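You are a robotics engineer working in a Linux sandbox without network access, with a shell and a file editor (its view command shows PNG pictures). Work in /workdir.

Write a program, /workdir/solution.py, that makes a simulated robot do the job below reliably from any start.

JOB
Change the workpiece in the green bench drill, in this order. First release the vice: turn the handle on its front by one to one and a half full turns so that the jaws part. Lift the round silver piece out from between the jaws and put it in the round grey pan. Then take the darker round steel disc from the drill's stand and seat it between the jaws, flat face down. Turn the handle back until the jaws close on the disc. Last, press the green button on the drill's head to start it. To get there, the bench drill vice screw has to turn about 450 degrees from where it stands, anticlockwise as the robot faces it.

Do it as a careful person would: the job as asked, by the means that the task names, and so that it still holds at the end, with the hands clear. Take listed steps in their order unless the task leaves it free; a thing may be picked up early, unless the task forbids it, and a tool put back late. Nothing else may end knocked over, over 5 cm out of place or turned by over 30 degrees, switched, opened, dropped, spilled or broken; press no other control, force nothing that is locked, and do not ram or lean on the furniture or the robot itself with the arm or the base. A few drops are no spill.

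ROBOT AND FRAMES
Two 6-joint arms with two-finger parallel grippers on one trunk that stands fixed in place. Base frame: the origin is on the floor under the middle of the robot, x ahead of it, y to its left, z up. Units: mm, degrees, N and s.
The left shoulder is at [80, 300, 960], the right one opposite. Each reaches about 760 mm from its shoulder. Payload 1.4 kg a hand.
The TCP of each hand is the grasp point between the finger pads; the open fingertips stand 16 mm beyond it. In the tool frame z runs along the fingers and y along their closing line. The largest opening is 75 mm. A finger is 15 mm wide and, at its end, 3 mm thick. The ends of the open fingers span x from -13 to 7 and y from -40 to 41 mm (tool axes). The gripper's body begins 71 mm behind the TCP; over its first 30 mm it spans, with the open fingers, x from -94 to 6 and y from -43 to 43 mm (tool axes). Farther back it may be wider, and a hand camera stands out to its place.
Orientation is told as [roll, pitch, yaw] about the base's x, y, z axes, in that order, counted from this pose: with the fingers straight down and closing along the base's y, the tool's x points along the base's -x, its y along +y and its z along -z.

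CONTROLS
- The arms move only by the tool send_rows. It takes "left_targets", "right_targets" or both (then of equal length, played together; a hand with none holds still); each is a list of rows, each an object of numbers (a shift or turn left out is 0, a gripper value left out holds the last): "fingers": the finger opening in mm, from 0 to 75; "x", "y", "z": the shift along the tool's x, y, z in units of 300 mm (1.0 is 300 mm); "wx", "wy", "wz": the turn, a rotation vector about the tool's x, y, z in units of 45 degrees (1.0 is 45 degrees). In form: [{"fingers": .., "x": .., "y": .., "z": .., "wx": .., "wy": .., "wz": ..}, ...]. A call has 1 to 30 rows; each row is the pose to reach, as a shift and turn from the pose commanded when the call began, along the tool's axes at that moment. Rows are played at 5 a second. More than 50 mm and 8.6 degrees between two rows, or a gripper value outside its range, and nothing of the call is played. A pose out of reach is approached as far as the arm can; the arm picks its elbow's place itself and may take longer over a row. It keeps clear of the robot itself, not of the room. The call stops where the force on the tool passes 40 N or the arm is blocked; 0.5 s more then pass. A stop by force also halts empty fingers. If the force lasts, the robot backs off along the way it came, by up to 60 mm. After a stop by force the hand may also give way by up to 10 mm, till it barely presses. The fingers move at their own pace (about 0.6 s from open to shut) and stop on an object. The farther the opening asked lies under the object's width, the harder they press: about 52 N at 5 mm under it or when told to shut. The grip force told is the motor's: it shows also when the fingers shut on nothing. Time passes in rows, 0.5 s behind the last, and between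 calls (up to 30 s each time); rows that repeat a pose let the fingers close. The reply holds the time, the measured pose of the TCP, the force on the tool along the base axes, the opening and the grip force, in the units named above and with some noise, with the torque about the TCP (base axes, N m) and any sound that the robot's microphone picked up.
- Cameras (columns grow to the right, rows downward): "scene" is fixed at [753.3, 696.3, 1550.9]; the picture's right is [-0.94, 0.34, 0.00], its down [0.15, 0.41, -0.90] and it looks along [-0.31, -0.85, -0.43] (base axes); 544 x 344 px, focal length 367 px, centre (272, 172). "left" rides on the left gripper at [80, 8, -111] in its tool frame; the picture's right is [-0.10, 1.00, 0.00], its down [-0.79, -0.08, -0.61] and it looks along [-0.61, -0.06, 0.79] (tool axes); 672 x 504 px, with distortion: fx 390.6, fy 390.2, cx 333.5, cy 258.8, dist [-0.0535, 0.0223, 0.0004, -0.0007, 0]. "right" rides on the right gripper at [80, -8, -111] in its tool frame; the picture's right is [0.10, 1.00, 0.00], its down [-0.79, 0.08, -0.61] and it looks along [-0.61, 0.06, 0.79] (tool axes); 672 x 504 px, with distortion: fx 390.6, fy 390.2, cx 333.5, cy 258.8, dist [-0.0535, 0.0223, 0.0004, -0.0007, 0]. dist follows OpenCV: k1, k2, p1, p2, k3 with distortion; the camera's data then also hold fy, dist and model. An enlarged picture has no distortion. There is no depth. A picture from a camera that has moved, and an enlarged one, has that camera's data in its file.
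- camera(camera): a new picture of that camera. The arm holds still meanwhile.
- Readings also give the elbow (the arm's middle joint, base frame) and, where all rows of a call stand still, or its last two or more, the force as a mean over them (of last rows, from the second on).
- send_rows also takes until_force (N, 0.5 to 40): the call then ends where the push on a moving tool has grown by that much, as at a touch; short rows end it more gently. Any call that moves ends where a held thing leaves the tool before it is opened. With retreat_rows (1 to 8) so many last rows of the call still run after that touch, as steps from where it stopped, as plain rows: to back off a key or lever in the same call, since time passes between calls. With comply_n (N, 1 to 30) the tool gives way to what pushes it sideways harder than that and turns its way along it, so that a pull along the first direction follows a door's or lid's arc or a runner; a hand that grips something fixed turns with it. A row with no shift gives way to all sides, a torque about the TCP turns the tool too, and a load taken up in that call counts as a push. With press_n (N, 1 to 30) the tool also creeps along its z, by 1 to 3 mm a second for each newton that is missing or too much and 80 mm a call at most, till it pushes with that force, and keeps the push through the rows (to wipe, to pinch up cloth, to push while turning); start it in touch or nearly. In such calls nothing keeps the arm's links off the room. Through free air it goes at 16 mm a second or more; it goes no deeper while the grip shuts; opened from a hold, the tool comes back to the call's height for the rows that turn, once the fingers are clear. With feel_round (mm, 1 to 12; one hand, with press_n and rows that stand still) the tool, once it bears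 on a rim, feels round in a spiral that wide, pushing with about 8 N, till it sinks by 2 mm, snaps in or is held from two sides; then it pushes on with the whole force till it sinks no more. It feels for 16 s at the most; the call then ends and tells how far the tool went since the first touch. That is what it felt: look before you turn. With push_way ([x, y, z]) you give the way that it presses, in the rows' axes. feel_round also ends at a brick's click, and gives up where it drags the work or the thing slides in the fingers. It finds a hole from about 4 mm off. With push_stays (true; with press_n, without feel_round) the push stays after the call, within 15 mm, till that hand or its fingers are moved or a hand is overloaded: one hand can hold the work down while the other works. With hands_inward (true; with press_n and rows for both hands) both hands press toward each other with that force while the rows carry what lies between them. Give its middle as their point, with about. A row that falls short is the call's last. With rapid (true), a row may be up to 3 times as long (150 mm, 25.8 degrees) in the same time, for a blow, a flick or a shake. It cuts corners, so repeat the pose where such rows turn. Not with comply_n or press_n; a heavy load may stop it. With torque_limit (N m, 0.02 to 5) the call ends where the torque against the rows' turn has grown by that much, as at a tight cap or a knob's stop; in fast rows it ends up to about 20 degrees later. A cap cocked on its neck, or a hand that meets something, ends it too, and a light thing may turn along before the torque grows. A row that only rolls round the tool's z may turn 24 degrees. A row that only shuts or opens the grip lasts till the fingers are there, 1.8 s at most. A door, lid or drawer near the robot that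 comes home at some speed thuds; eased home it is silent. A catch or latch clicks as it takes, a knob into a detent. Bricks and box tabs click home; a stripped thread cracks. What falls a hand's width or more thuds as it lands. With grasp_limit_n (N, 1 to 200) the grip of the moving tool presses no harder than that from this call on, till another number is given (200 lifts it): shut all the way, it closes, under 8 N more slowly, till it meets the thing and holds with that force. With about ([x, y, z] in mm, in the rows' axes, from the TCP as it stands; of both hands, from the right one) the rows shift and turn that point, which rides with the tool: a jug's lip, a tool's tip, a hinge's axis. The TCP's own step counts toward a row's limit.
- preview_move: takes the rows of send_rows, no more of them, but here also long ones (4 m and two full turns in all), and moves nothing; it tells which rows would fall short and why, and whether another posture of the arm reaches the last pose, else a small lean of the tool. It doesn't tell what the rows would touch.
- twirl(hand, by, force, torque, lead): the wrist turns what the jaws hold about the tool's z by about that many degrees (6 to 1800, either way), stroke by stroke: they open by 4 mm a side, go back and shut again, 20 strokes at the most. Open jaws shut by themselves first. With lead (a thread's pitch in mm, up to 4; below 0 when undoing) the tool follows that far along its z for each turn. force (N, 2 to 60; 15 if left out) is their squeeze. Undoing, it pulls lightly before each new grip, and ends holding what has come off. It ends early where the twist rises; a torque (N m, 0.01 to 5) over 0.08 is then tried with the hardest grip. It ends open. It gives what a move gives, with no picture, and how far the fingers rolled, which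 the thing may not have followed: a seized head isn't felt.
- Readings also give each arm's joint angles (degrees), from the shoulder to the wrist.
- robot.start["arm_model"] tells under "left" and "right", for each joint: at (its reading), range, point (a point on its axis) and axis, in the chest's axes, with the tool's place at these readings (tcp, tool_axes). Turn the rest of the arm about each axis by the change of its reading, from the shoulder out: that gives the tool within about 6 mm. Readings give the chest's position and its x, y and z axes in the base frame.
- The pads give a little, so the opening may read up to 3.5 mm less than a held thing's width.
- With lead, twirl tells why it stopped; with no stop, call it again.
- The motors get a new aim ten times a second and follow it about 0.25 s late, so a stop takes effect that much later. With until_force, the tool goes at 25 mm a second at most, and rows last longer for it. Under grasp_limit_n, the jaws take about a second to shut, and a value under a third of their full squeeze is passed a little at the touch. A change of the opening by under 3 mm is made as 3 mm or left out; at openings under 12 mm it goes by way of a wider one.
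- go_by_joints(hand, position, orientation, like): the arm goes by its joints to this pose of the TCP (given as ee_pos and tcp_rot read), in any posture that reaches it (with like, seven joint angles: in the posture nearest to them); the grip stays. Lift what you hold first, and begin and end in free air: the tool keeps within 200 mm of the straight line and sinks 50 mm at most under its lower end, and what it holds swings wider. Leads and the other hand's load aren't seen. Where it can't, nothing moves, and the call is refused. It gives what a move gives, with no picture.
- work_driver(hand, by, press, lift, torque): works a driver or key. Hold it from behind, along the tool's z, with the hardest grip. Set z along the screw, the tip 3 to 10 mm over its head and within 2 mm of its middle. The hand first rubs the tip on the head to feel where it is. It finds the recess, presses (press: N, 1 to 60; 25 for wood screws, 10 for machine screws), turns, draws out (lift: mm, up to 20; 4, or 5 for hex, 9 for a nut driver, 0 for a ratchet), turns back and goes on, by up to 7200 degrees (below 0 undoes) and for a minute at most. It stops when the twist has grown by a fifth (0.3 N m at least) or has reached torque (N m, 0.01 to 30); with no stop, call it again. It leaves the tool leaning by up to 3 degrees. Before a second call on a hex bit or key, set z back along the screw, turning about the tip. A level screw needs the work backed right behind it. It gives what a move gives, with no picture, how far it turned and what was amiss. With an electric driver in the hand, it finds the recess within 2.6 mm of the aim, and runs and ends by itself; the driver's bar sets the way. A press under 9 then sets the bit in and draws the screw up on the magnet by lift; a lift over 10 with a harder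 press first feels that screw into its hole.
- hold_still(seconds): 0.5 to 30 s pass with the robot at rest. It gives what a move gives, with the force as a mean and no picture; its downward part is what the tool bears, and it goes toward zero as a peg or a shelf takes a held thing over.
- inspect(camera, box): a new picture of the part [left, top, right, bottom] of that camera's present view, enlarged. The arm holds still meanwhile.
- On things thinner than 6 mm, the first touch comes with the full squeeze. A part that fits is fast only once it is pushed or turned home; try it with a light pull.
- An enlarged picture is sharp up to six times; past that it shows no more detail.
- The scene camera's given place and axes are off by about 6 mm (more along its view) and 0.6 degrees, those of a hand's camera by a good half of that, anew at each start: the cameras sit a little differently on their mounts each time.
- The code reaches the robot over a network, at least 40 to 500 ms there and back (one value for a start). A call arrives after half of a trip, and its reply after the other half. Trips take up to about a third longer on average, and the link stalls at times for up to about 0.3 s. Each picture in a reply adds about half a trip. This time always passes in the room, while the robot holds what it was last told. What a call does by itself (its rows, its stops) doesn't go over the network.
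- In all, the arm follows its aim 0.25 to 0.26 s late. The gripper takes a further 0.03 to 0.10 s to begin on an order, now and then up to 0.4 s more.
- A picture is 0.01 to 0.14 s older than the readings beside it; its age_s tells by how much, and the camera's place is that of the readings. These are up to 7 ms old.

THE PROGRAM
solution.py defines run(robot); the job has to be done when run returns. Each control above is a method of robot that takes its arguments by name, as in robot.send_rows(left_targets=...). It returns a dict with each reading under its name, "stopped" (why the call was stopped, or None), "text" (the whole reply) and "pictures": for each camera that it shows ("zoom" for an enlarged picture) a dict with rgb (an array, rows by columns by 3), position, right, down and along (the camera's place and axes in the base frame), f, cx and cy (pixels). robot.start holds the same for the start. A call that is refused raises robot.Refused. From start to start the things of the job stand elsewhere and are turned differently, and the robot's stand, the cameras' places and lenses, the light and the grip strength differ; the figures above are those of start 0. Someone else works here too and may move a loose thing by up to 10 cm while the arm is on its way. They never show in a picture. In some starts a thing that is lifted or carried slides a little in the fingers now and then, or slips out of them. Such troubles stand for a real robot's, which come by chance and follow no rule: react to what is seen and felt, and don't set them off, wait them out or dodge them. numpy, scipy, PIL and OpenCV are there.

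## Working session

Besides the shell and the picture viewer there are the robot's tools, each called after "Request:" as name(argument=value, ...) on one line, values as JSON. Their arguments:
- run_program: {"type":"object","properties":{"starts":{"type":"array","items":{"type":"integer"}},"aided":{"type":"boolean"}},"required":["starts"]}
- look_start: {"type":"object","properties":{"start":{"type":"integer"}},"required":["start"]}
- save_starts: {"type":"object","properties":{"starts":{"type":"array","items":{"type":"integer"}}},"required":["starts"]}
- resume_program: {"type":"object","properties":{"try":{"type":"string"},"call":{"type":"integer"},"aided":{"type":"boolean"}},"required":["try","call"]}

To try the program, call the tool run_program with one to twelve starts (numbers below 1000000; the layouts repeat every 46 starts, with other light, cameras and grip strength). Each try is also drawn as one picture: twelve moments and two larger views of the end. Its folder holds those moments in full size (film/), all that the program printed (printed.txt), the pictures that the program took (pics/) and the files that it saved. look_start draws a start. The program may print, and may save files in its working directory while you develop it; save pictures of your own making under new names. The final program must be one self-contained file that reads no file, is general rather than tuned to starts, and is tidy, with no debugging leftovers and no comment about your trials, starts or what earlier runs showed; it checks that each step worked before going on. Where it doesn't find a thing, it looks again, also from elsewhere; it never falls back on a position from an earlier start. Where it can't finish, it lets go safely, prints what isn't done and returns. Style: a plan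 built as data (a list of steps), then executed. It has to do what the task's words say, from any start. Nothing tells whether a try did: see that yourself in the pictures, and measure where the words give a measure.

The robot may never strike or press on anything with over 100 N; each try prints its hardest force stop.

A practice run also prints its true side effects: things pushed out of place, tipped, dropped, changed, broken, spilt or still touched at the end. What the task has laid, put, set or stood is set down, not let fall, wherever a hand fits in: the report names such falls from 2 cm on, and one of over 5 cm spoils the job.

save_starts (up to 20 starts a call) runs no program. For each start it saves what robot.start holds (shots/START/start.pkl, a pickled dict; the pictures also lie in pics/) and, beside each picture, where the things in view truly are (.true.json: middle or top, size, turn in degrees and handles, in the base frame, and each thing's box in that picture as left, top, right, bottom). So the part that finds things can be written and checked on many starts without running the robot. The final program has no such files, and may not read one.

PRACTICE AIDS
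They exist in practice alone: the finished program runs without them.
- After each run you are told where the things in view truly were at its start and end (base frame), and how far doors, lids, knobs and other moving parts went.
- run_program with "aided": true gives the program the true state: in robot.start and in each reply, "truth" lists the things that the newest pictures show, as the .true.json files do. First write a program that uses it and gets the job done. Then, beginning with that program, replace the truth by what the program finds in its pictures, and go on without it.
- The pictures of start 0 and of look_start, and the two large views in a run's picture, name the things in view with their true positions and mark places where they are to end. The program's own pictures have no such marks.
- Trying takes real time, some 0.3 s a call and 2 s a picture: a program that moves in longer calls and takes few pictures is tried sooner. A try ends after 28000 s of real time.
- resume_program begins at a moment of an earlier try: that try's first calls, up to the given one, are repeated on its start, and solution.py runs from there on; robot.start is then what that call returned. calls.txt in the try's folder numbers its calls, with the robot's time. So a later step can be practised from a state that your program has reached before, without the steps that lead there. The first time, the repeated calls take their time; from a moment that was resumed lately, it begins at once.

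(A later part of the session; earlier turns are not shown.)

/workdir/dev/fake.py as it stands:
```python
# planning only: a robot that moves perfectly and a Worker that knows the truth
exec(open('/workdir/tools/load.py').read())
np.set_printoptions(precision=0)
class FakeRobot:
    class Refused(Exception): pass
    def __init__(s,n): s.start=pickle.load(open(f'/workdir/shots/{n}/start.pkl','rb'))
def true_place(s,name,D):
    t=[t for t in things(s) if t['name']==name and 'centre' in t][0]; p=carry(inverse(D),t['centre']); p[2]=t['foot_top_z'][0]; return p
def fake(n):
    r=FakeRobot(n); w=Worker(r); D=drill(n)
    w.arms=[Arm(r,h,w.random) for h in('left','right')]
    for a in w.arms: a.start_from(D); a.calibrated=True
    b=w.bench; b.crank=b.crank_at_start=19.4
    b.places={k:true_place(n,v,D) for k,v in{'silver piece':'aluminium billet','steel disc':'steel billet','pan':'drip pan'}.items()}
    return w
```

```bash
cd /workdir && cat src/50_control.py src/20_model.py
```

```text
# ---------------------------------------------------------------- moving and looking with one arm

DEAD_BAND = np.array([0.15, 0.7, 0.5, 0.45, 0.28, 0.25])    # degrees by which friction holds each joint back
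STIFFNESS = np.array([1400, 1400, 1400, 190, 190, 190])     # newton millimetres a degree
# An arm's errors: where the drill stands (6), what its joints read (6), how its hand sits on the wrist (6).
ARM_ERROR = np.array([13, 13, 2, 0.3, 0.3, 0.8] + [1.5] * 6 + [2, 2, 2, 1.2, 1.2, 1.2])
ARM_DRIFT = np.array([0] * 6 + [0.16] * 6 + [0.8, 0.8, 0.8, 0.1, 0.1, 0.1])
WIDE_OPEN = 75.0
FAST, LADEN, STEADY, GENTLE = (30, 6), (20, 4), (10, 3), (4, 1.5)   # millimetres and degrees a row


class Setback(Exception):
    """Something did not go as planned."""


class Arm:
    """An arm with its camera. Its poses are true ones in the drill's frame, as far as its looks have taught it."""

    def __init__(self, robot, name, random):
        self.robot, self.name, self.random = robot, name, random
        self.kinematics = Kinematics(robot.start, name)
        self.lead, self.bias, self.held, self.weight = np.zeros(6), np.zeros(6), None, 0.0
        self.read(robot.start)
        self.goal = self.aim = self.last_look = self.joints
        view = View(robot.start['pictures'][name])
        self.stated_mount = inverse(view.pose) @ self.kinematics.chain(self.joints)[0]
        fingers = hand_solids(self.opening)
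        fit = align([view], lambda values: [moved(fingers, nudge(values) @ self.stated_mount)],
                    lambda solid: solid.name == 'finger', [3, 3, 3.5, 0.3, 0.3, 0.3], None, (24, 16, 8, 4, 3))
        self.mount = nudge(fit.values) @ self.stated_mount
        self.camera = inverse(self.mount)[:3, 3]

    def start_from(self, drill):
        self.to_drill, self.calibrated = inverse(drill), False
        self.learn(np.zeros(len(ARM_ERROR)), np.diag(ARM_ERROR ** 2))

    def learn(self, errors, doubt):
        self.errors, self.doubt = errors, doubt
        self.frame, self.seat = nudge(errors[:6], HUB / (2, 1, 1)) @ self.to_drill, nudge(errors[12:])

    def read(self, reply):
        rotation = Rotation.from_euler('xyz', reply[self.name + '_tcp_rot'], degrees=True).as_matrix()
        self.joints = np.array(reply[self.name + '_joint angles'])[TURNING_JOINTS]
        self.refine(pose(rotation @ TOOL_DOWN, reply[self.name + '_ee_pos']))
        self.opening = reply[self.name + '_gripper_width']
        self.reply = reply

    def refine(self, stated_tool):
        joints = self.kinematics.solve(stated_tool, self.joints, spare=-10)
        self.joints = self.joints if joints is None else joints

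    def rebase(self, share=1.0):
        """In free air: go on from where the arm is, and take a share of its miss as a lasting one."""
        self.goal, self.bias = self.joints, self.bias + share * (self.goal - self.joints)

    def chain(self, joints):
        tool, points, axes = self.kinematics.chain(joints + self.errors[6:12])
        return self.frame @ tool @ self.seat, carry(self.frame, points), axes @ self.frame[:3, :3].T

    def tool(self):
        return self.chain(self.joints)[0]

    def force(self):
        return self.frame[:3, :3] @ self.reply[self.name + '_contact_force']

    def sag(self, joints, push=0.0):
        """Degrees by which each joint gives under the weight that the hand carries and the push that it gives."""
        tool, points, axes = self.chain(joints)
        return -np.cross(axes, tool[:3, 3] - points) @ (self.weight * Z + push) / STIFFNESS

    def solids(self):
        return arm_solids(self.chain(self.joints), self.opening, self.camera)

    def hand(self):
        """Spheres that cover the hand and what it holds, in the tool's frame."""
        load = [] if self.held is None else [[(*self.held.centre, 25)]]
        return np.concatenate([hand_spheres(self.opening, self.camera)] + load)

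    def spheres(self, joints, hand):
        """The arm's spheres in a posture, with those of the hand given in the tool's frame."""
        chain = self.chain(joints)
        return np.r_[np.c_[carry(chain[0], hand[:, :3]), hand[:, 3]], link_spheres(chain)]

    def postures(self, poses, spare=3.0):
        """A posture for each of the poses, with so many degrees to spare at every joint; None if one is out of reach."""
        kinematics, found = self.kinematics, []
        for target in poses:
            joints = kinematics.posture(inverse(self.frame) @ target @ inverse(self.seat))
            if joints is None:
                return None
            found.append(joints - self.errors[6:12])
            if (found[-1] < kinematics.low + spare).any() or (found[-1] > kinematics.high - spare).any():
                return None
        return found

    def leeway(self, joints):
        """Degrees to the nearest end of a joint's range, or millimetres to the full stretch if those are fewer."""
        stretch = ((joints[2] - self.kinematics.straight) / 7.2) ** 2
        return min(stretch, np.minimum(joints - self.kinematics.low, self.kinematics.high - joints).min())

    def send(self, rows, **options):
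        try:
            reply = self.robot.send_rows(**{self.name + '_targets': rows}, **options)
        except self.robot.Refused as refusal:
            raise Setback(f'a move was refused: {refusal}')
        self.read(reply)
        if reply['stopped']:
            self.goal, self.aim, self.lead, self.bias = self.joints, self.joints - self.sag(self.joints), np.zeros(6), np.zeros(6)
        return reply['stopped']

    def follow(self, postures, eagerness=3.0, push=0.0):
        """Go through the postures, one a row, leading each joint by its friction and its load."""
        aims = [self.kinematics.chain(self.aim)[0]]
        for posture in postures:
            self.lead = np.clip(self.lead + eagerness * (posture - self.goal), -DEAD_BAND, DEAD_BAND)
            self.goal, self.aim = posture, posture + self.lead + self.bias - self.sag(posture, push)
            aims += between(aims[-1], self.kinematics.chain(self.aim)[0], 45, 8)
        for first in range(1, len(aims), 30):
            steps = [inverse(aims[first - 1]) @ aim for aim in aims[first:first + 30]]
            rows = [np.r_[step[:3, 3] / 300, turn_vector(step[:3, :3]) / 45].tolist() for step in steps]
            stopped = self.send([dict(zip(('x', 'y', 'z', 'wx', 'wy', 'wz'), row)) for row in rows])
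            if stopped:
                raise Setback(f'the {self.name} arm was stopped: {stopped}')

    def sweep(self, way, pace):
        """Go straight, by the joints, from each posture of the way to the next."""
        postures, last = [], self.chain(way[0])[0]
        for start, end in zip(way, way[1:]):
            fine = np.linspace(start, end, int(np.abs(end - start).max() / 0.25) + 2)[1:]
            for number, posture in enumerate(fine, 1):
                tool = self.chain(posture)[0]
                if number == len(fine) or len(between(last, tool, *pace)) > 1:
                    postures.append(posture)
                    last = tool
        self.follow(postures)

    def trace(self, poses):
        """Go through the poses, one a row, or as near to them as the arm can stretch."""
        postures = [self.goal]
        for target in poses:
            postures.append(self.kinematics.solve(target, postures[-1], self.chain, 0.5, 12.0))
            if postures[-1] is None:
                raise Setback(f'the {self.name} arm cannot follow its way')
        self.follow(postures[1:])

    def glide(self, poses, pace):
        """Go straight from where the tool is aimed through each of the poses."""
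        corners = [self.chain(self.goal)[0]] + list(poses)
        self.trace([step for pair in zip(corners, corners[1:]) for step in between(*pair, *pace)])

    def slide(self, vector, pace=GENTLE):
        self.glide([shift(vector) @ self.chain(self.goal)[0]], pace)

    def settle(self, target, limits):
        """In free air: bring the tool to the target, within limits along the drill's axes."""
        weights, bias = 1 / np.r_[limits, 2.0, 2.0, 2.0], self.bias
        for attempt in range(9):
            tool, points, axes = self.chain(self.joints)
            miss = weights * np.r_[target[:3, 3] - tool[:3, 3], turn_vector(target[:3, :3] @ tool[:3, :3].T)]
            self.rebase()
            if np.abs(miss[:3]).max() < 1 + attempt // 6 and np.abs(miss[3:]).max() < 1.5 + attempt // 6:
                return
            jacobian = weights * np.c_[np.radians(np.cross(axes, tool[:3, 3] - points)), axes]
            step = np.linalg.solve(jacobian @ jacobian.T + 0.15 * np.eye(6), jacobian @ miss)
            self.follow([self.goal + step * (0.65 if attempt else 0.8)], 1.3)
        self.bias = bias
        self.follow([self.joints])
        raise Setback(f'something is in the way of the {self.name} hand')

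    def relax(self):
        """Stop pressing on whatever the hand touches."""
        self.sweep([self.goal, self.joints], STEADY)

    def fingers(self, opening):
        self.send([{'fingers': opening}])
        return self.opening

    def look(self, solids, blockers):
        """Take a picture, and learn the arm's errors from how the drill lies in it."""
        view = View(self.robot.camera(camera=self.name)['pictures'][self.name])
        self.refine(view.pose @ self.stated_mount)
        travel = min(1.0, 0.3 + np.abs(self.joints - self.last_look).max() / 30)
        errors, doubt, self.last_look = self.errors, self.doubt + np.diag(ARM_DRIFT ** 2) * travel, self.joints
        expected, columns = self.mount @ inverse(self.tool()), []
        for step in np.eye(len(errors)) * 0.01:
            self.learn(errors + step, doubt)
            change = self.mount @ inverse(self.tool()) @ inverse(expected)
            columns.append(np.r_[change[:3, 3], turn_vector(change[:3, :3])] / 0.01)
        jacobian = np.array(columns).T
        spread = jacobian @ doubt @ jacobian.T
        hand = moved(hand_solids(self.opening), self.mount) + moved(blockers, expected)
        load = [] if self.held is None else [self.held.moved(self.mount)]
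        fit = lock_on(view, moved(solids, expected), hand + load, is_matched, spread, self.random)
        self.learn(errors, doubt)
        sure = fit.support > 0.25 and fit.count > 80
        if sure:
            self.calibrated = True
            gain = doubt @ jacobian.T @ np.linalg.inv(spread)
            self.learn(errors + gain @ fit.values, doubt - gain @ (spread - fit.covariance) @ gain.T)
        return Sight(view, self.mount @ inverse(self.tool()), hand, sure)


# ---------------------------------------------------------------- shapes
# The drill's frame has its origin on the floor under the spindle, x along the vice screw away
# from the operator, y to the operator's left and z up.

STAND_TOP = 770.0
PAN_FLOOR = 774.0
BASE_TOP = 829.0
SEAT = 910.0                            # floor of the gap between the jaws
DECK = 928.0                            # flat back of the sliding jaw
JAW_TOP = 931.0
FIXED_FACE, SLIDING_FACE = 20.5, -22.5  # the jaws' faces; the sliding one at zero travel
SCREW_LEAD = 4.0
HUB = np.array([-232.0, 0.0, 905.8])
CRANK_RADIUS = 37.3
BUTTON = np.array([-63.0, 22.5, 1240.3])
LAMP = np.array([-52.0, 0.0, 1285.0])
PIECE_RADIUS = 20.0
PIECE_HEIGHT = {'silver piece': 29.0, 'steel disc': 20.0}
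PIECE_WEIGHT = {'silver piece': 0.95, 'steel disc': 1.9}
STAND_POSE = pose(turn(20 * Z), (32, 3, 0))
STAND_HALF = np.array([400.0, 235.0])
SCENE_ERROR = [5, 5, 8, 0.5, 0.5, 0.5]  # how far the fixed camera may be from where it is said to be

STAND = Solid('stand', 'green', block((-400, 400), (-235, 235), (730, STAND_TOP))).moved(STAND_POSE)
DRILL = [
    Solid('bed', 'green', block((-180, 70), (-55.5, 55.5), (850, 881), 8)),
    Solid('slide', 'plain', block((-50.2, 19.2), (-42.2, 42.2), (875, SEAT))),
    Solid('fixed plate', 'plain', block((FIXED_FACE, 26.8), (-55.1, 55.1), (900.8, 929))),
    Solid('fixed jaw', 'green', np.r_[block((27.5, 57.5), (-55.2, 55.2), (870, 929.9), 4, 4),
                                      block((27.5, 69.8), (-55.2, 55.2), (870, 912.8), 4, 4)]),
    Solid('label', 'plain', block((-115, -45), (-55.8, -40), (857.5, 873.5))),
    Solid('swivel', 'green', lathe((-40, 0, 0), Z, [(820, 78), (836, 78)], 32)),
    Solid('base', 'green', block((-110, 283), (-122, 122), (765, BASE_TOP), 21)),
    Solid('foot', 'green', lathe((180.3, 0, 0), Z, [(815, 67), (1018.5, 39.4)])),
    Solid('column', 'shiny', lathe((180.3, 0, 0), Z, [(1000, 33.3), (1200, 33.3)])),
    Solid('head', 'green', block((-50, 250.5), (-65, 65), (1170, 1350), 19.5)),
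    Solid('cover', 'green', block((-80.5, 419), (-91, 91), (1309, 1416), 27.5)),
    Solid('name plate', 'plain', block((-80.8, 0), (-55, 55), (1350, 1380))),
    Solid('start button', 'green', lathe(BUTTON, X, [(0, 11.8), (20, 11.8)])),
    Solid('stop button', 'shiny', lathe(BUTTON * (1, -1, 1), X, [(0, 11.8), (20, 11.8)])),
    Solid('chuck', 'shiny', lathe((0, 0, 0), Z, [(1060.7, 13.3), (1125, 21.2), (1190, 21.2)])),
    Solid('bit', 'shiny', lathe((0, 0, 0), Z, [(1001, 1.9), (1070, 1.9)], 8)),
    Solid('collar', 'shiny', lathe(HUB, X, [(19.2, 21.5), (38.8, 21.5)])),
    Solid('neck', 'shiny', lathe(HUB, X, [(0, 10.8), (25, 10.8)])),
    Solid('hub', 'shiny', ball(HUB, 15.9)),
]
# Known only roughly: they hide things and are kept clear of, but are not matched to pictures.
SURROUNDINGS = [
    STAND,
    Solid('feed lever', 'shiny', np.r_[ball((60, -85, 1230), 26), ball((-78, -98, 1345), 22)]),
    Solid('motor', 'green', lathe((330, 0, 0), Z, [(1140, 80), (1310, 80)])),
    Solid('post', 'green', lathe((325, 345, 0), Z, [(700, 35), (1600, 35)], 8)),
]
SLIDING_JAW = [
    Solid('deck', 'green', block((-170.9, -48.7), (-48.5, 48.5), (884, DECK), 7.6)),
    Solid('sliding jaw', 'green', block((-67.7, -30.5), (-55.2, 55.2), (910.9, 932), 6, 4)),
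    Solid('sliding plate', 'plain', block((-30.7, SLIDING_FACE), (-54.3, 54.3), (911, 929.1))),
]
CRANK = [
    Solid('weight', 'shiny', ball(HUB - 25 * Z, 13.8)),
    Solid('bar', 'shiny', lathe(HUB, Z, [(0, 6.7), (35, 6.7)], 12)),
    Solid('knob', 'shiny', ball(HUB + CRANK_RADIUS * Z, 10.9)),
    Solid('peg', 'shiny', lathe(HUB + CRANK_RADIUS * Z, X, [(-44.8, 5.5), (-41, 7.2), (-28, 9), (-7, 4.8)], 12)),
]
PIECES = {name: Solid(name, 'shiny', lathe((0, 0, 0), Z, [(0, 18.5), (1.5, 20), (height - 1.5, 20), (height, 18.5)], 32))
          for name, height in PIECE_HEIGHT.items()}
MATCHED = {solid.name for solid in DRILL + SLIDING_JAW}
PAN_RINGS = lathe((0, 0, 0), Z, [(0, 64.5), (40, 70.2), (0, 60.5), (40, 66.2)], 16).reshape(4, 16, 3)
PAN = [Solid('pan', 'plain', PAN_RINGS[:, [side - 1, side]].reshape(-1, 3)) for side in range(16)] + [
    Solid('pan', 'plain', lathe((0, 0, 0), Z, [(0, 64), (PAN_FLOOR - STAND_TOP, 64)], 16))]
# The sides of the loose things take on the colours around them, so each is looked for by its top.
TOPS = {name: Solid(name, 'shiny', lathe((0, 0, 0), Z, [(height - 1.6, 19.6), (height, 18.2)], 32))
        for name, height in PIECE_HEIGHT.items()}
TOPS['pan'] = Solid('pan', 'shiny', lathe((0, 0, 0), Z, [(39, 70.1), (39.8, 69.6)], 48))
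# A piece that has come to lie on its side is looked for as a whole.
BODIES = {name: Solid(name, 'plain', lathe((0, 0, 0), Z, [(0.5, 19.7), (height - 0.5, 19.7)], 32))
          for name, height in PIECE_HEIGHT.items()}
TRUNK = [
    Solid('trunk', 'plain', block((-70, 130), (-390, 390), (850, 925))),
    Solid('trunk', 'plain', lathe((0, 0, 0), Z, [(0, 70), (850, 70)], 12)),
    Solid('trunk', 'plain', lathe((-10, 0, 0), Z, [(900, 35), (1700, 35)], 12)),
]

# Sections through a finger in the tool's frame: z, x of its back, its thickness, its back's set-off.
FINGER_SECTIONS = [(14.5, -5.5, 2.5, 0), (-10, -28, 6.4, 0.8), (-31, -47, 14.6, 2.4), (-55, -62, 24.8, 2), (-61, -62, 24.8, 2)]
FINGER_EDGE = 6.5                       # x of the finger's straight edge
FINGER_END = 16.0
FINGERS = [(side, Solid('finger', 'shiny', [(x, side * y, z) for z, back, thick, set_off in FINGER_SECTIONS[first:first + count]
                                            for x, y in ((FINGER_EDGE, 0), (FINGER_EDGE, thick), (back, thick), (back, set_off))]))
           for side in (1, -1) for first, count in ((0, 2), (1, 2), (2, 3))]
PALM = [
    Solid('palm', 'plain', block((-94, 7), (-64, 64), (-83, -60))),
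    Solid('palm', 'plain', lathe((-44, 0, 0), Z, [(-200, 31), (-83, 31)], 12)),
]


def crank_pose(angle):
    """The crank turned anticlockwise, as the operator faces it, from where its peg is on top."""
    return swing(-angle * X, HUB)


def stance(name, heading):
    """A thing's pose at its place. With a heading it lies on its side, its top facing that way and its x axis down."""
    if heading is None:
        return np.eye(4)
    return pose(turn(heading * Z) @ turn(90 * Y), PIECE_RADIUS * Z) @ shift(-PIECE_HEIGHT[name] / 2 * Z)


def figure(name, heading):
    """What a thing is known by in pictures."""
    return TOPS[name] if heading is None else BODIES[name].moved(stance(name, heading))


def hand_solids(opening):
    return [finger.moved(shift(side * opening / 2 * Y)) for side, finger in FINGERS] + PALM
```

```bash
cd /workdir && cat src/30_vision.py | sed -n 150,330p; cat tools/sub.py tools/sum.sh tools/sl.sh; cat dev/full.py dev/lay.py
```

```text
        outlines = [Outline(view, solids, wanted) for view, solids in zip(views, scenes)]
        seen = [number for number, outline in enumerate(outlines) if len(outline.owner)]
        if not seen:
            return Fit(values, np.linalg.inv(prior), 0.0, 0)
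        found = [outlines[n].matches(views[n], reach) for n in seen]
        offsets, strengths = (np.concatenate(part) for part in zip(*found))
        columns = []
        for step in np.eye(len(values)) * 0.01:
            changed = build(values + step)
            columns.append(np.concatenate([
                ((views[n].project(outlines[n].points(changed[n])) - outlines[n].pixels) * outlines[n].normals).sum(1)
                for n in seen]) / 0.01)
        jacobian, change = np.array(columns).T, np.zeros(len(values))
        for width in np.geomspace(reach / 2, max(reach / 8, 0.8), 12):
            misses = offsets - (jacobian @ change)[:, None]
            weights = strengths * np.exp(-0.5 * (misses / width) ** 2)
            weights /= weights.sum(1, keepdims=True) + 0.15
            trust = 0.25 / max(width, 1.0) ** 2
            information = trust * (jacobian.T * weights.sum(1)) @ jacobian + prior
            pull = trust * jacobian.T @ (weights * misses).sum(1) - prior @ (values + change)
            change += np.linalg.solve(information, pull)
        values = values + change
    support = (strengths * np.exp(-0.5 * (misses / 1.2) ** 2)).max(1).mean()
    return Fit(values, np.linalg.inv(information), float(support), len(offsets))


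def best_apart(places, scores, distance, count):
    """The highest-scoring places that lie at least the distance apart, as indices."""
    scores, chosen = np.array(scores, float), []
    while len(chosen) < count and np.isfinite(scores).any():
        chosen.append(int(scores.argmax()))
        scores[np.linalg.norm(places - places[chosen[-1]], axis=1) < distance] = -np.inf
    return chosen


def grid(*axes):
    return np.stack(np.meshgrid(*axes, indexing='ij'), -1).reshape(-1, len(axes))


def shifts(vectors):
    matrices = np.tile(np.eye(4), (len(vectors), 1, 1))
    matrices[:, :3, 3] = vectors
    return matrices


def is_matched(solid):
    return solid.name in MATCHED


def find_drill(view, robot_solids):
    """Where the drill stands in a picture of the whole scene: (fit, pose in the base frame), best first."""
    to_camera, field = inverse(view.pose), view.edge_field(1.8)
    machine = DRILL + SLIDING_JAW + [STAND]
    offsets = grid(np.arange(-144, 150, 12), np.arange(-144, 150, 12), [0])
    motions = shifts(offsets @ to_camera[:3, :3].T)
    places, scores = [], []
    for x, y, yaw in grid((550, 850), (-300, 0, 300), np.arange(-105, 106, 5)):
        solids = moved(machine, to_camera @ pose(turn(yaw * Z), (x, y, 0)))
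        outline = Outline(view, solids, lambda solid: True, 7)
        if len(outline.owner):
            places.append(offsets + (x, y, yaw))
            scores.append(outline.scores(view, field, solids, motions))
    places, found = np.concatenate(places), []
    blockers = moved(robot_solids, to_camera)
    for x, y, yaw in places[best_apart(places * (1, 1, 5), np.concatenate(scores), 40, 6)]:
        def standing(values):
            return pose(turn((yaw + values[8]) * Z), (x + values[6], y + values[7], 0))

        fit = align([view], lambda values: [moved(machine, nudge(values) @ to_camera @ standing(values)) + blockers],
                    lambda solid: is_matched(solid) or solid.name == 'stand', SCENE_ERROR + [20, 20, 4], None, (8, 6, 4, 3))
        found.append((fit, standing(fit.values)))
    return sorted(found, key=lambda entry: -(entry[0].support - 0.15) * entry[0].count)


def lock_on(view, solids, blockers, wanted, spread, random, frame=np.eye(4)):
    """Fit the small motion, told in a frame, that brings solids from where they are expected to where they are seen."""
    def build(values):
        return [moved(solids, frame @ nudge(values) @ inverse(frame)) + blockers]

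    scene = solids + blockers
    outline = Outline(view, scene, wanted, 8)
    starts = [np.zeros(6)]
    if len(outline.owner) > 10:
        guesses = random.multivariate_normal(np.zeros(6), 1.5 * spread, 10000)
        motions = shifts(guesses[:, :3])
        motions[:, :3, :3] = Rotation.from_rotvec(guesses[:, 3:], degrees=True).as_matrix()
        starts.append(guesses[outline.scores(view, view.edge_field(3), scene, frame @ motions @ inverse(frame)).argmax()])
    fits = [align([view], build, wanted, spread, start, (12, 7, 4, 3)) for start in starts]
    return max(fits, key=lambda fit: fit.support - 0.001 * fit.values @ np.linalg.solve(spread, fit.values))


Find = collections.namedtuple('Find', 'merit place heading')


class Sight:
    """A view whose camera has a known place in the drill's frame; sure if the view itself bears that out."""

    def __init__(self, view, to_camera, blockers, sure=True):
        self.view, self.to_camera, self.blockers, self.sure = view, to_camera, blockers, sure

    def eye(self):
        return inverse(self.to_camera)[:3, 3]

    def scene(self, solids):
        return moved(solids, self.to_camera) + self.blockers

    def fit(self, build, others, spread, reaches=(8, 5, 3)):
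        """Align the solids that build(values) gives, in the drill's frame, among the others."""
        rest, names = self.scene(others), {solid.name for solid in build(np.zeros(len(spread)))}
        return align([self.view], lambda values: [moved(build(values), self.to_camera) + rest],
                     lambda solid: solid.name in names, spread, None, reaches)

    def face(self, shape, others):
        """Pixels spread over a shape, and which of them are in plain view, from high enough above it."""
        spokes = shape.points[::len(shape.points) // 16] - shape.centre
        points = carry(self.to_camera, shape.centre + np.concatenate([share * spokes for share in (0.25, 0.55, 0.8)]))
        pixels, rays = self.view.project(points), unit(points)
        plain = cast(self.scene([shape] + others), np.zeros(3), rays)[0] == 0
        return pixels, plain & self.view.holds(pixels) & (rays @ self.to_camera[:3, 2] < -GRAZING)

    def merit(self, name, place, heading, others):
        """How much the picture shows a thing: an edge all round, and within it no green and no edges but a lying piece's streaks."""
        shape = figure(name, heading).moved(shift(place))
        view, scene = self.view, self.scene([shape] + others)
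        pixels, plain = self.face(shape, others)
        outline = Outline(view, scene, lambda solid: solid is scene[0], 3)
        if plain.mean() < 0.25 or len(outline.owner) < 8:
            return 0.0
        outline.contrast[:] = 0
        offsets, strengths = outline.matches(view, 4)
        edge = (strengths * np.exp(-0.5 * (offsets / 1.5) ** 2)).max(1).mean() / UNPAINTED
        within = sample(view.edge_field(1.0), pixels[None, plain])[0, :, :2]
        rough = np.linalg.norm(within, axis=1).mean()
        if heading is not None:
            ends = view.project(carry(self.to_camera, shape.centre + np.outer((-5, 5), turn(heading * Z) @ X)))
            across, down = unit(ends[1] - ends[0])
            rough = (rough + within.mean(0) @ (across ** 2 - down ** 2, 2 * across * down)) / 2
        return float((edge - rough) * (1 - greenness(sample(view.rgb, pixels[None, plain])).mean()) * min(1, 0.35 + plain.mean()))

    def scan(self, shape, field, places, scale):
        """How well a shape's outline lies on the picture's edges at each of the places."""
        scores, spacing = np.full(len(places), -np.inf), float(np.clip(shape.radius * scale / 10, 1.5, 6))
        _, cell = np.unique(places // 40, axis=0, return_inverse=True)
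        for members in (np.flatnonzero(cell.ravel() == number) for number in range(cell.max() + 1)):
            middle = places[members].mean(0)
            solids = [shape.moved(self.to_camera @ shift(middle))]
            outline = Outline(self.view, solids, lambda _: True, spacing)
            if len(outline.owner) > 8:
                outline.contrast *= 2
                motions = shifts((places[members] - middle) @ self.to_camera[:3, :3].T)
                scores[members] = outline.scores(self.view, field, solids, motions) / (len(outline.owner) + 10)
        return scores

    def search(self, name, others, places, headings):
        """The likeliest of the places and headings for a thing, each refined: finds, best first."""
        view, rest, shapes = self.view, self.scene(others), [figure(name, heading) for heading in headings]
        seen = carry(self.to_camera, places + shapes[0].centre)
        inside = view.holds(view.project(seen), -20) & (seen[:, 2] > 60) & (unit(seen) @ self.to_camera[:3, 2] < -GRAZING)
        if not inside.any():
            return []
        places, seen = places[inside], seen[inside]
        scale = view.focal[0] / np.median(seen[:, 2])
        field = view.edge_field(float(np.clip(1.5 * scale, 1.0, 4.0)))
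        scores = np.array([self.scan(shape, field, places, scale) for shape in shapes])
        marks = lathe(np.zeros(3), Z, [(0, 0.8 * TOPS[name].radius)], 4) @ self.to_camera[:3, :3].T
        depths = np.array([cast(rest, np.zeros(3), unit(seen + mark))[1] for mark in marks])
        scores[:, (depths < np.linalg.norm(seen, axis=1) - TOPS[name].radius).all(0)] = -np.inf
        levels = [np.where(places[:, 2] == level, scores.max(0), -np.inf) for level in np.unique(places[:, 2])]
        finds = []
        for index in (index for level in levels for index in best_apart(places, level, 10, 6 if np.isfinite(level).sum() > 1500 else 4)):
            place, heading = places[index], headings[scores[:, index].argmax()]
            shape = figure(name, heading)
            fit = self.fit(lambda values: [shape.moved(pose(turn(values[2] * Z), place + (*values[:2], 0)))], others,
                           [5, 5, 0.01 if heading is None else 12], np.clip(np.array([5, 3, 2]) * scale, 3, 14).round())
            place, heading = place + (*fit.values[:2], 0), None if heading is None else heading + fit.values[2]
            finds.append(Find(self.merit(name, place, heading, others), place, heading))
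        return sorted(finds, key=lambda find: -find.merit)
def sub(p,a,b,n=1):
    p='/workdir/'+p; s=open(p).read(); assert s.count(a)==n,(p,a,s.count(a)); open(p,'w').write(s.replace(a,b))
def between(p,a,z,b):
    p='/workdir/'+p; s=open(p).read(); i=s.index(a); j=len(s) if z is None else s.index(z,i); open(p,'w').write(s[:i]+b+s[j:])
#!/bin/bash
# tools/sum.sh 021 : events of each try
cd /workdir; for d in runs/$1_start*; do echo "== ${d#*_start} $(tail -n 1 $d/trace.txt | cut -c1-50)"; grep -E 'LAID|leaned|pushed|setback|Traceback|Error|not done' $d/trace.txt | sed -e 's/(array(//g; s/PRINT //; s/; the commanded pose.*//; s/stopped in row.*hand)://' | cut -c1-130; done
#!/bin/bash
awk -F'[][]' -v A=$2 -v B=$3 '$2>=A && $2<=B' /workdir/runs/$1/trace.txt | sed -e 's/(array(//g; s/ dq \[[^]]*\]//; s/; the commanded pose.*//' | grep -v -E 'search|TEXT' | cut -c1-${4:-170}
_print=print
def print(*a): note('PRINT',*a)
run=traced(run)
# practice only: lays each piece on its rim once, to try the recovery
_put=Worker.put; Tr.todo={'silver piece','steel disc'}; Tr.rng=np.random.default_rng(int(time.time()*1000)%100000)
def _laying(w,arm,spots):
    name=arm.held.name
    if name in Tr.todo and arm.tool()[2,2]<-.5:
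        Tr.todo.discard(name); room,things=w.gauge(arm,name,58),w.obstacles(arm,{name,'stand'}); opts=[]
        sp=[s for s in carry(STAND_POSE,grid(np.arange(-335,-100,45),np.arange(-170,171,48),[STAND_TOP])) if things.clearance(beads(s+20*Z,s+150*Z,0,5),80)>40]
        for a,t,r in grid(np.arange(-165,181,15),(-55,-45,-35,-25,-15,70,78),(0,20,-20)):
            ax=tool_axes(a,t,r); up=abs(ax[2]@w.grip[2,:3])
            if up<(.36 if name=='steel disc' else .5):
                for s in sp:
                    P=way_past(arm.held,pose(ax,s-ax@arm.held.centre)); q=arm.postures(P,5)
                    if q and min(map(room,q))>0: opts.append((Tr.rng.random()*.3-up,P,up))
        if opts:
            _,(wait,there,out,clear),up=best(opts); w.back_out(); w.reach(arm,wait); w.look(arm); arm.glide([shift(8*Z)@there],STEADY); arm.settle(shift(8*Z)@there,ROUGHLY); arm.weight=0; arm.slide(-8*Z)
            arm.fingers(54); arm.held=None; arm.glide([out,clear],GENTLE); w.rest(); note('LAID',name,up,tplace(name)); return
        note('LAID not possible')
    return _put(w,arm,spots)
Worker.put=_laying
hook(Worker,'lean',lambda r,w,arm:note('leaned',tplace('silver piece'),tplace('steel disc')))
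_print=print
def print(*a): note('PRINT',*a)
run=traced(run)
```

```bash
cd /workdir && cat dev/trace.py dev/rec.py | head -150; cat dev/mock.py
```

```text
# ---- development only: traces of calls with the truth beside them
import pickle, time, functools
np.set_printoptions(suppress=True, linewidth=170, precision=1)
class Tr:
    lines=[]; moves=[]; truth=None; looks=[]; t0=time.time(); n=0; depth=0
def note(*a):
    Tr.lines.append(f'[{Tr.n}] '+' '.join(str(round(float(x),2)) if isinstance(x,(float,np.floating)) else str(x) for x in a))
class Spy:
    def __init__(s,robot):
        s._r=robot; s.start=robot.start; s.Refused=robot.Refused; s.log=[]; Tr.truth={}; s.take(robot.start)
        Tr.D=truth_frame(robot.start['truth']) if robot.start.get('truth') else None
    def take(s,r):
        for t in r.get('truth') or []:
            if 'centre' in t: Tr.truth[t['name']]=t
    def __getattr__(s,k):
        f=getattr(s._r,k)
        def g(**kw):
            r=f(**kw); Tr.n+=1; s.take(r); s.log.append((k,kw,{a:b for a,b in r.items() if a not in('pictures',)}))
            extra=[l for l in r['text'].split('\n') if l and not l.startswith(('stops so far','t:','left_','right_','chest','left joints','right joints'))] if k=='send_rows' else []
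            if extra or r['stopped']: note('   TEXT',extra,r['stopped'])
            return r
        return g
def tplace(name):
    t=Tr.truth.get({'silver piece':'aluminium billet','steel disc':'steel billet','pan':'drip pan'}[name])
    if t is None or Tr.D is None: return None
    p=carry(inverse(Tr.D),t['centre']); p[2]=t['foot_top_z'][0]; return p,t['tilt']
def tcrank():
    t=Tr.truth.get('bench drill vice screw'); return None if t is None else round(469.4-t['now'],1)
def hook(cls,name,after):
    f=getattr(cls,name)
    @functools.wraps(f)
    def g(*a,**k):
        r=f(*a,**k); after(r,*a,**k); return r
    setattr(cls,name,g)
_pc=lock_on
def lock_on(view,solids,blockers,wanted,*a):
    fit=_pc(view,solids,blockers,wanted,*a); Tr.fit=fit
    if wanted is not is_matched: note('in hand',fit.support,fit.count,fit.values)
    return fit
def _look(r,arm,solids,blockers):
    f=Tr.fit; note(f'look#{len(Tr.looks)}',arm.name,'sup',f.support,f.count,'nudge',f.values,'tool',arm.tool()[:3,3])
    Tr.looks.append(dict(rgb=r.view.rgb.astype('u1'),focal=r.view.focal,middle=r.view.middle,to_camera=r.to_camera,mount=arm.mount,opening=arm.opening,crank=Tr.w.bench.crank,crank0=Tr.w.bench.crank_at_start,
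        places=dict(Tr.w.bench.places),headings=dict(Tr.w.bench.headings),held=None if arm.held is None else (arm.held.name,arm.held.points),arm=arm.name,n=Tr.n,truth={k:tplace(k) for k in TOPS},tcrank=tcrank(),tool=arm.tool()))
hook(Arm,'look',_look)
hook(Arm,'fingers',lambda r,arm,o:note('fingers',o,'->',r,'tool',arm.tool()[:3,3],'F',arm.force()))
hook(Arm,'settle',lambda r,arm,t,tol:note('settle',arm.tool()[:3,3]-t[:3,3]))
def _follow(r,arm,p,*a,**k):
    Tr.moves.append(dict(n=Tr.n,arm=arm.name,rows=len(p),dq=arm.joints-arm.goal,lead=arm.lead.copy(),bias=arm.bias.copy(),weight=arm.weight,q=arm.joints.copy(),aim=arm.aim.copy(),sag=arm.sag(arm.joints),opening=arm.opening,fine=bool(a)))
hook(Arm,'follow',_follow)
hook(Arm,'follow',lambda r,arm,p,*a,**k:note('  follow',len(p),'miss',arm.tool()[:3,3]-arm.chain(arm.goal)[0][:3,3],'dq',arm.joints-arm.goal,'F',arm.force(),*(('crank',Tr.w.crank_in_hand(arm),tcrank()) if 10<arm.opening<22 else (arm.opening,tplace(arm.held.name),'believed',carry(arm.tool()@inverse(Tr.w.grip),(0,0,0))) if arm.held else ())))
hook(Bench,'measure_crank',lambda r,b,s,w:note('crank',b.crank,'true',tcrank(),r and (round(r.support,2),r.count,r.values)))
hook(Bench,'search',lambda r,b,s,name,*a,**k:note('search',name,[(round(float(m),2),p.round(1).tolist(),h and round(h)) for m,p,h in r[:2]],'true',tplace(name)))
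hook(Cell,'choose',lambda r,c,o,*t:note('choose',r[0].name,*[np.round(x,1) if isinstance(x,(float,np.ndarray)) and np.size(x)<7 else type(x).__name__ for x in r[1:]]))
hook(Cell,'evidence',lambda r,c,s,name,f:note('evidence',len(s),r.merit,r.place,r.heading))
hook(Cell,'locate',lambda r,c,name:note('located',name,c.bench.places[name],c.bench.headings[name],'true',tplace(name)))
hook(Worker,'push',lambda r,w,name,arm,poses,end:note('pushed',name,'to',end,'true',tplace(name)))
hook(Cell,'__init__',lambda r,c,robot:setattr(Tr,'w',c))
def traced(body):
    def run(robot):
        spy=Spy(robot)
        try: body(spy)
        except Exception:
            import traceback; note(traceback.format_exc()); print(traceback.format_exc()[-400:])
        finally:
            note('real time',time.time()-Tr.t0,'cpu',time.process_time())
            open('trace.txt','w').write('\n'.join(Tr.lines)+'\n'); pickle.dump(spy.log,open('log.pkl','wb'))
            for l in Tr.looks: l['rgb']=cv2.imencode('.jpg',l['rgb'],[1,97])[1]
            pickle.dump(Tr.looks,open('looks.pkl','wb')); pickle.dump(Tr.moves,open('moves.pkl','wb'))
    return run


class Recorder:
    """Development only: keeps every call and reply."""
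    def __init__(s,robot): s._r=robot; s.log=[('start',{},robot.start)]; s.start=robot.start; s.Refused=robot.Refused
    def __getattr__(s,k):
        f=getattr(s._r,k)
        def g(**kw):
            r=f(**kw); s.log.append((k,kw,r)); return r
        return g
    def save(s):
        import pickle; pickle.dump(s.log,open('log.pkl','wb'))
def truth_frame(T):
    y=[t for t in T if t['name']=='bench drill vice'][0]; sc=[t for t in T if t['name']=='bench drill vice screw'][0]
    R=turn((y['yaw']+90)*Z); p=(np.array(y['top'])+R@[3.3,0,0]+np.array(sc['pivot'])+R@[232.3,0,0])/2; p[2]=0
    return pose(R,p)
def rpose(r,h): return pose(Rotation.from_euler('xyz',r[h+'_tcp_rot'],degrees=True).as_matrix()@TOOL_DOWN,r[h+'_ee_pos'])
def rjoints(r,h): return np.array(r[h+'_joint angles'])[TURNING_JOINTS]
# whole plan against a robot that moves perfectly, with the truth in place of vision
exec(open('/workdir/dev/fake.py').read())
class Mock:
    class Refused(Exception): pass
    def __init__(s,n,trouble=None):
        s.start=pickle.load(open(f'/workdir/shots/{n}/start.pkl','rb')); s.D=drill(n); s.rng=np.random.default_rng(n); s.trouble=trouble
        s.K={h:Kinematics(s.start,h) for h in('left','right')}; s.q={h:rjoints(s.start,h) for h in s.K}; s.C={h:s.K[h].chain(s.q[h])[0] for h in s.K}; s.open={h:75. for h in s.K}
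        s.b=Bench(); s.b.crank=s.b.crank_at_start=19.4; s.calls=0; s.held=None; s.peg=None; s.worst=(99,''); s.started=False; s.most=0; s.looks=0; s.band=DEAD_BAND*s.rng.uniform(.5,1.4)*s.rng.uniform(.8,1.2,6)
        s.b.places={k:true_place(n,v,s.D) for k,v in{'silver piece':'aluminium billet','steel disc':'steel billet','pan':'drip pan'}.items()}
    def reply(s,stopped=None):
        r={'stopped':stopped,'text':'','heard':'click' if s.started else None}
        for h in s.K:
            T=s.K[h].chain(s.q[h])[0]; r[h+'_ee_pos']=T[:3,3].tolist(); r[h+'_tcp_rot']=Rotation.from_matrix(T[:3,:3]@TOOL_DOWN).as_euler('xyz',degrees=True).tolist()
            r[h+'_joint angles']=np.insert(s.q[h],2,0).tolist(); r[h+'_gripper_width']=s.open[h]; r[h+'_contact_force']=[0,0,0]
        return r
    def hold_still(s,seconds): return s.reply()
    def send_rows(s,left_targets=None,right_targets=None,**k):
        s.calls+=1; h='left' if left_targets else 'right'; rows=left_targets or right_targets; C0=s.C[h]; assert len(rows)<=30
        for row in rows:
            g=lambda *n:np.array([row.get(x,0) for x in n]); last=s.C[h]; s.C[h]=C0@pose(turn(45*g('wx','wy','wz')),300*g('x','y','z'))
            d=inverse(last)@s.C[h]; assert np.linalg.norm(d[:3,3])<50 and np.linalg.norm(turn_vector(d[:3,:3]))<8.6
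            T=inverse(s.D)@s.C[h]
            if s.peg is not None:
                _,y,z=carry(T,PEG_IN_HAND)-HUB; a=s.b.crank+wrap(np.degrees(np.arctan2(y,z))-s.b.crank)
                stop=19.4-270 if site_of(s.b.places['steel disc'])=='jaws' else -9999
                if a<stop: T=crank_pose(stop-a)@T; a=stop
                s.b.crank=a; s.most=max(s.most,s.b.turned())
            q=s.K[h].solve(s.D@T,s.q[h],spare=0)
            if q is not None:
                if s.held: _,p,ax=s.K[h].chain(q); q=q-PIECE_WEIGHT[s.held[0]]*np.cross(ax,(s.D@T)[:3,3]-p)[:,2]/STIFFNESS
                e=q-s.q[h]; s.q[h]=np.where(abs(e)>s.band*1.2,q-np.sign(e)*s.band*.85,s.q[h])
            T=inverse(s.D)@s.K[h].chain(s.q[h])[0]; T1=T
            if abs(T[0,3])<30 and abs(T[1,3])<60 and tip_height(T)<JAW_TOP: T=with_tips_at(T,JAW_TOP)
            if T is not T1: q=s.K[h].solve(s.D@T,s.q[h],spare=0); s.q[h]=s.q[h] if q is None else q
            if s.held:
                name,grip=s.held; at=(T@inverse(grip))[:3,3]
                if s.trouble=='slip' and at[2]>960 and s.rng.random()<.1: s.trouble=None; s.held=None; s.open[h]=0.; R=s.b.resting_places(name); s.b.note(name,s.rng.choice(R[np.linalg.norm((R-at)[:,:2],axis=1)<130]),s.rng.uniform(0,180)); print('   slipped to',name,s.b.places[name],round(s.b.headings[name])); return s.reply('left the tool')
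            if s.peg is None and s.b.crank is not None:
                ch=s.K[h].chain(s.q[h]); Tt=inverse(s.D)@ch[0]; hand=hand_spheres(s.open[h],np.array([80,0,-111.])); L=link_spheres(ch); L[:,:3]=carry(inverse(s.D),L[:,:3])
                sp=np.r_[np.c_[carry(Tt,hand[:,:3]),hand[:,3]][hand[:,3]>5],L]; c=Obstacles(s.b.solids()).clearance(sp) if s.calls%1==0 and row is rows[-1] else 99
                if c<s.worst[0]: s.worst=(round(c,1),s.calls)
            if s.open[h]<5 and not s.held:
                tip=carry(T,FINGERTIP).mean(0); p=s.b.places.get('steel disc')
                if p is not None and tip[2]<790 and np.linalg.norm((p-tip)[:2]+12*unit(T[:2,2]))<26: s.b.places['steel disc']=p+(T[:3,3]-(inverse(s.D)@last)[:3,3])*(1,1,0)
                if np.linalg.norm(tip-BUTTON-4*X)<4: s.started=True
            if 'fingers' in row:
                o=row['fingers']
                if o<s.open[h]:
                    if np.linalg.norm(carry(T,PEG_IN_HAND)-carry(crank_pose(s.b.crank),PEG))<8: s.peg=1; o=18.2
                    for name in PIECES:
                        p=s.b.places.get(name)
                        if p is not None and np.linalg.norm((carry(T,(.5,0,6))-p)[:2])<(12 if s.b.headings[name] is None else 22) and 0<tip_height(T)-p[2]<PIECE_HEIGHT[name]:
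                            G=inverse(s.b.pose(name))@T; o=38.9 if abs(G[2,1])<.7 else PIECE_HEIGHT[name]-1
                            s.held=(name,G); del s.b.places[name]; s.b.headings[name]=None
                else:
                    s.peg=None
                    if s.held:
                        name,grip=s.held; at=(T@inverse(grip))[:3,3]; R=s.b.resting_places(name); R=R[R[:,2]<at[2]+25]; R=R[np.linalg.norm((R-at)[:,:2],axis=1)<5]; s.b.places[name]=np.r_[at[:2],R[:,2].max()]; s.held=None
                s.open[h]=o
        if s.trouble in('pan','steel disc') and s.b.turned()>400 and s.trouble in s.b.places and np.linalg.norm(T[:3,3]-s.b.places[s.trouble])<200 and (s.trouble=='pan')==bool(s.held):
            name=s.trouble; old=s.b.places.pop(name); R=s.b.resting_places(name); d=np.linalg.norm(R-old,axis=1); R=R[(d>40)&(d<100)&(R[:,2]==770)]
            if name=='pan': R=R[np.linalg.norm(R-s.b.places['steel disc'],axis=1)>92]
            s.b.places[name]=s.rng.choice(R); s.trouble=None; print('   moved',name,old,'to',s.b.places[name])
        return s.reply()
    def sag(s,name,h,T):
        _,p,ax=s.K[h].chain(s.q[h]); J=np.cross(ax,(s.D@T)[:3,3]-p)[:,2]; return -np.sum(J*np.radians(PIECE_WEIGHT[name]*J/STIFFNESS))
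    def camera(s,camera): return s.start
def install(m):
    G=globals()
    def look(arm,solids,blockers): arm.calibrated=True; m.looks+=1; return Sight(None,arm.mount@inverse(arm.tool()),[])
    Arm.look=look; Cell.overview=lambda s:s.scene
    def examine(w,arm):
        w.grip=pose(turn(-np.degrees(np.arctan2(-m.held[1][0,1],m.held[1][1,1]))*Z))@m.held[1]; m.looks+=1
    Worker.examine=examine; Worker.running=lambda w,s:m.started
    Bench.check=lambda b,sight,name,place,heading,within:(Find(.7,m.b.places[name].copy(),m.b.headings[name]),1) if np.linalg.norm(m.b.places[name]-place)<within else (Find(0,place,heading),1)
    def search(b,sight,name,near=None,within=np.inf,kinds=None):
        p=m.b.places[name]; return [Find(.7,p.copy(),m.b.headings[name])] if near is None or np.linalg.norm(p-near)<within else []
    Bench.search=search
    def measure(b,sight,within): b.crank=m.b.crank; return True
    Bench.measure_crank=measure
    G['find_drill']=lambda v,r:[(Fit(np.zeros(9),None,.5,100),m.D)]
_convey,_passable=Worker.convey,Worker.passable
def convey(w,arm,ends):
    w.tries=[]; r=_convey(w,arm,ends); print(''.join('-+'[bool(t)] for t in w.tries)); return r
def passable(w,*a): r=_passable(w,*a); w.__dict__.setdefault('tries',[]).append(r); return r
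Worker.convey,Worker.passable=convey,passable
if __name__=='__main__':
    trouble=None; _print=print
    for a in sys.argv[1:]:
        if not a.isdigit(): trouble={'disc':'steel disc'}.get(a,a); continue
        m=Mock(int(a),trouble); install(m); t=time.time(); said=[]
        print=lambda *x:said.append(' '.join(map(str,x)))
        try: run(m)
        except Exception:
            import traceback; said.append(traceback.format_exc()[-700:])
        _print(a,{k[:6]:site_of(v) for k,v in m.b.places.items() if k!='pan'},'most',round(m.most),'gap',round(m.b.gap(),1),'started',m.started,'calls',m.calls,'looks',m.looks,'worst',m.worst,'cpu',round(time.time()-t),[x for x in said if not x.startswith('done')],flush=True)
```

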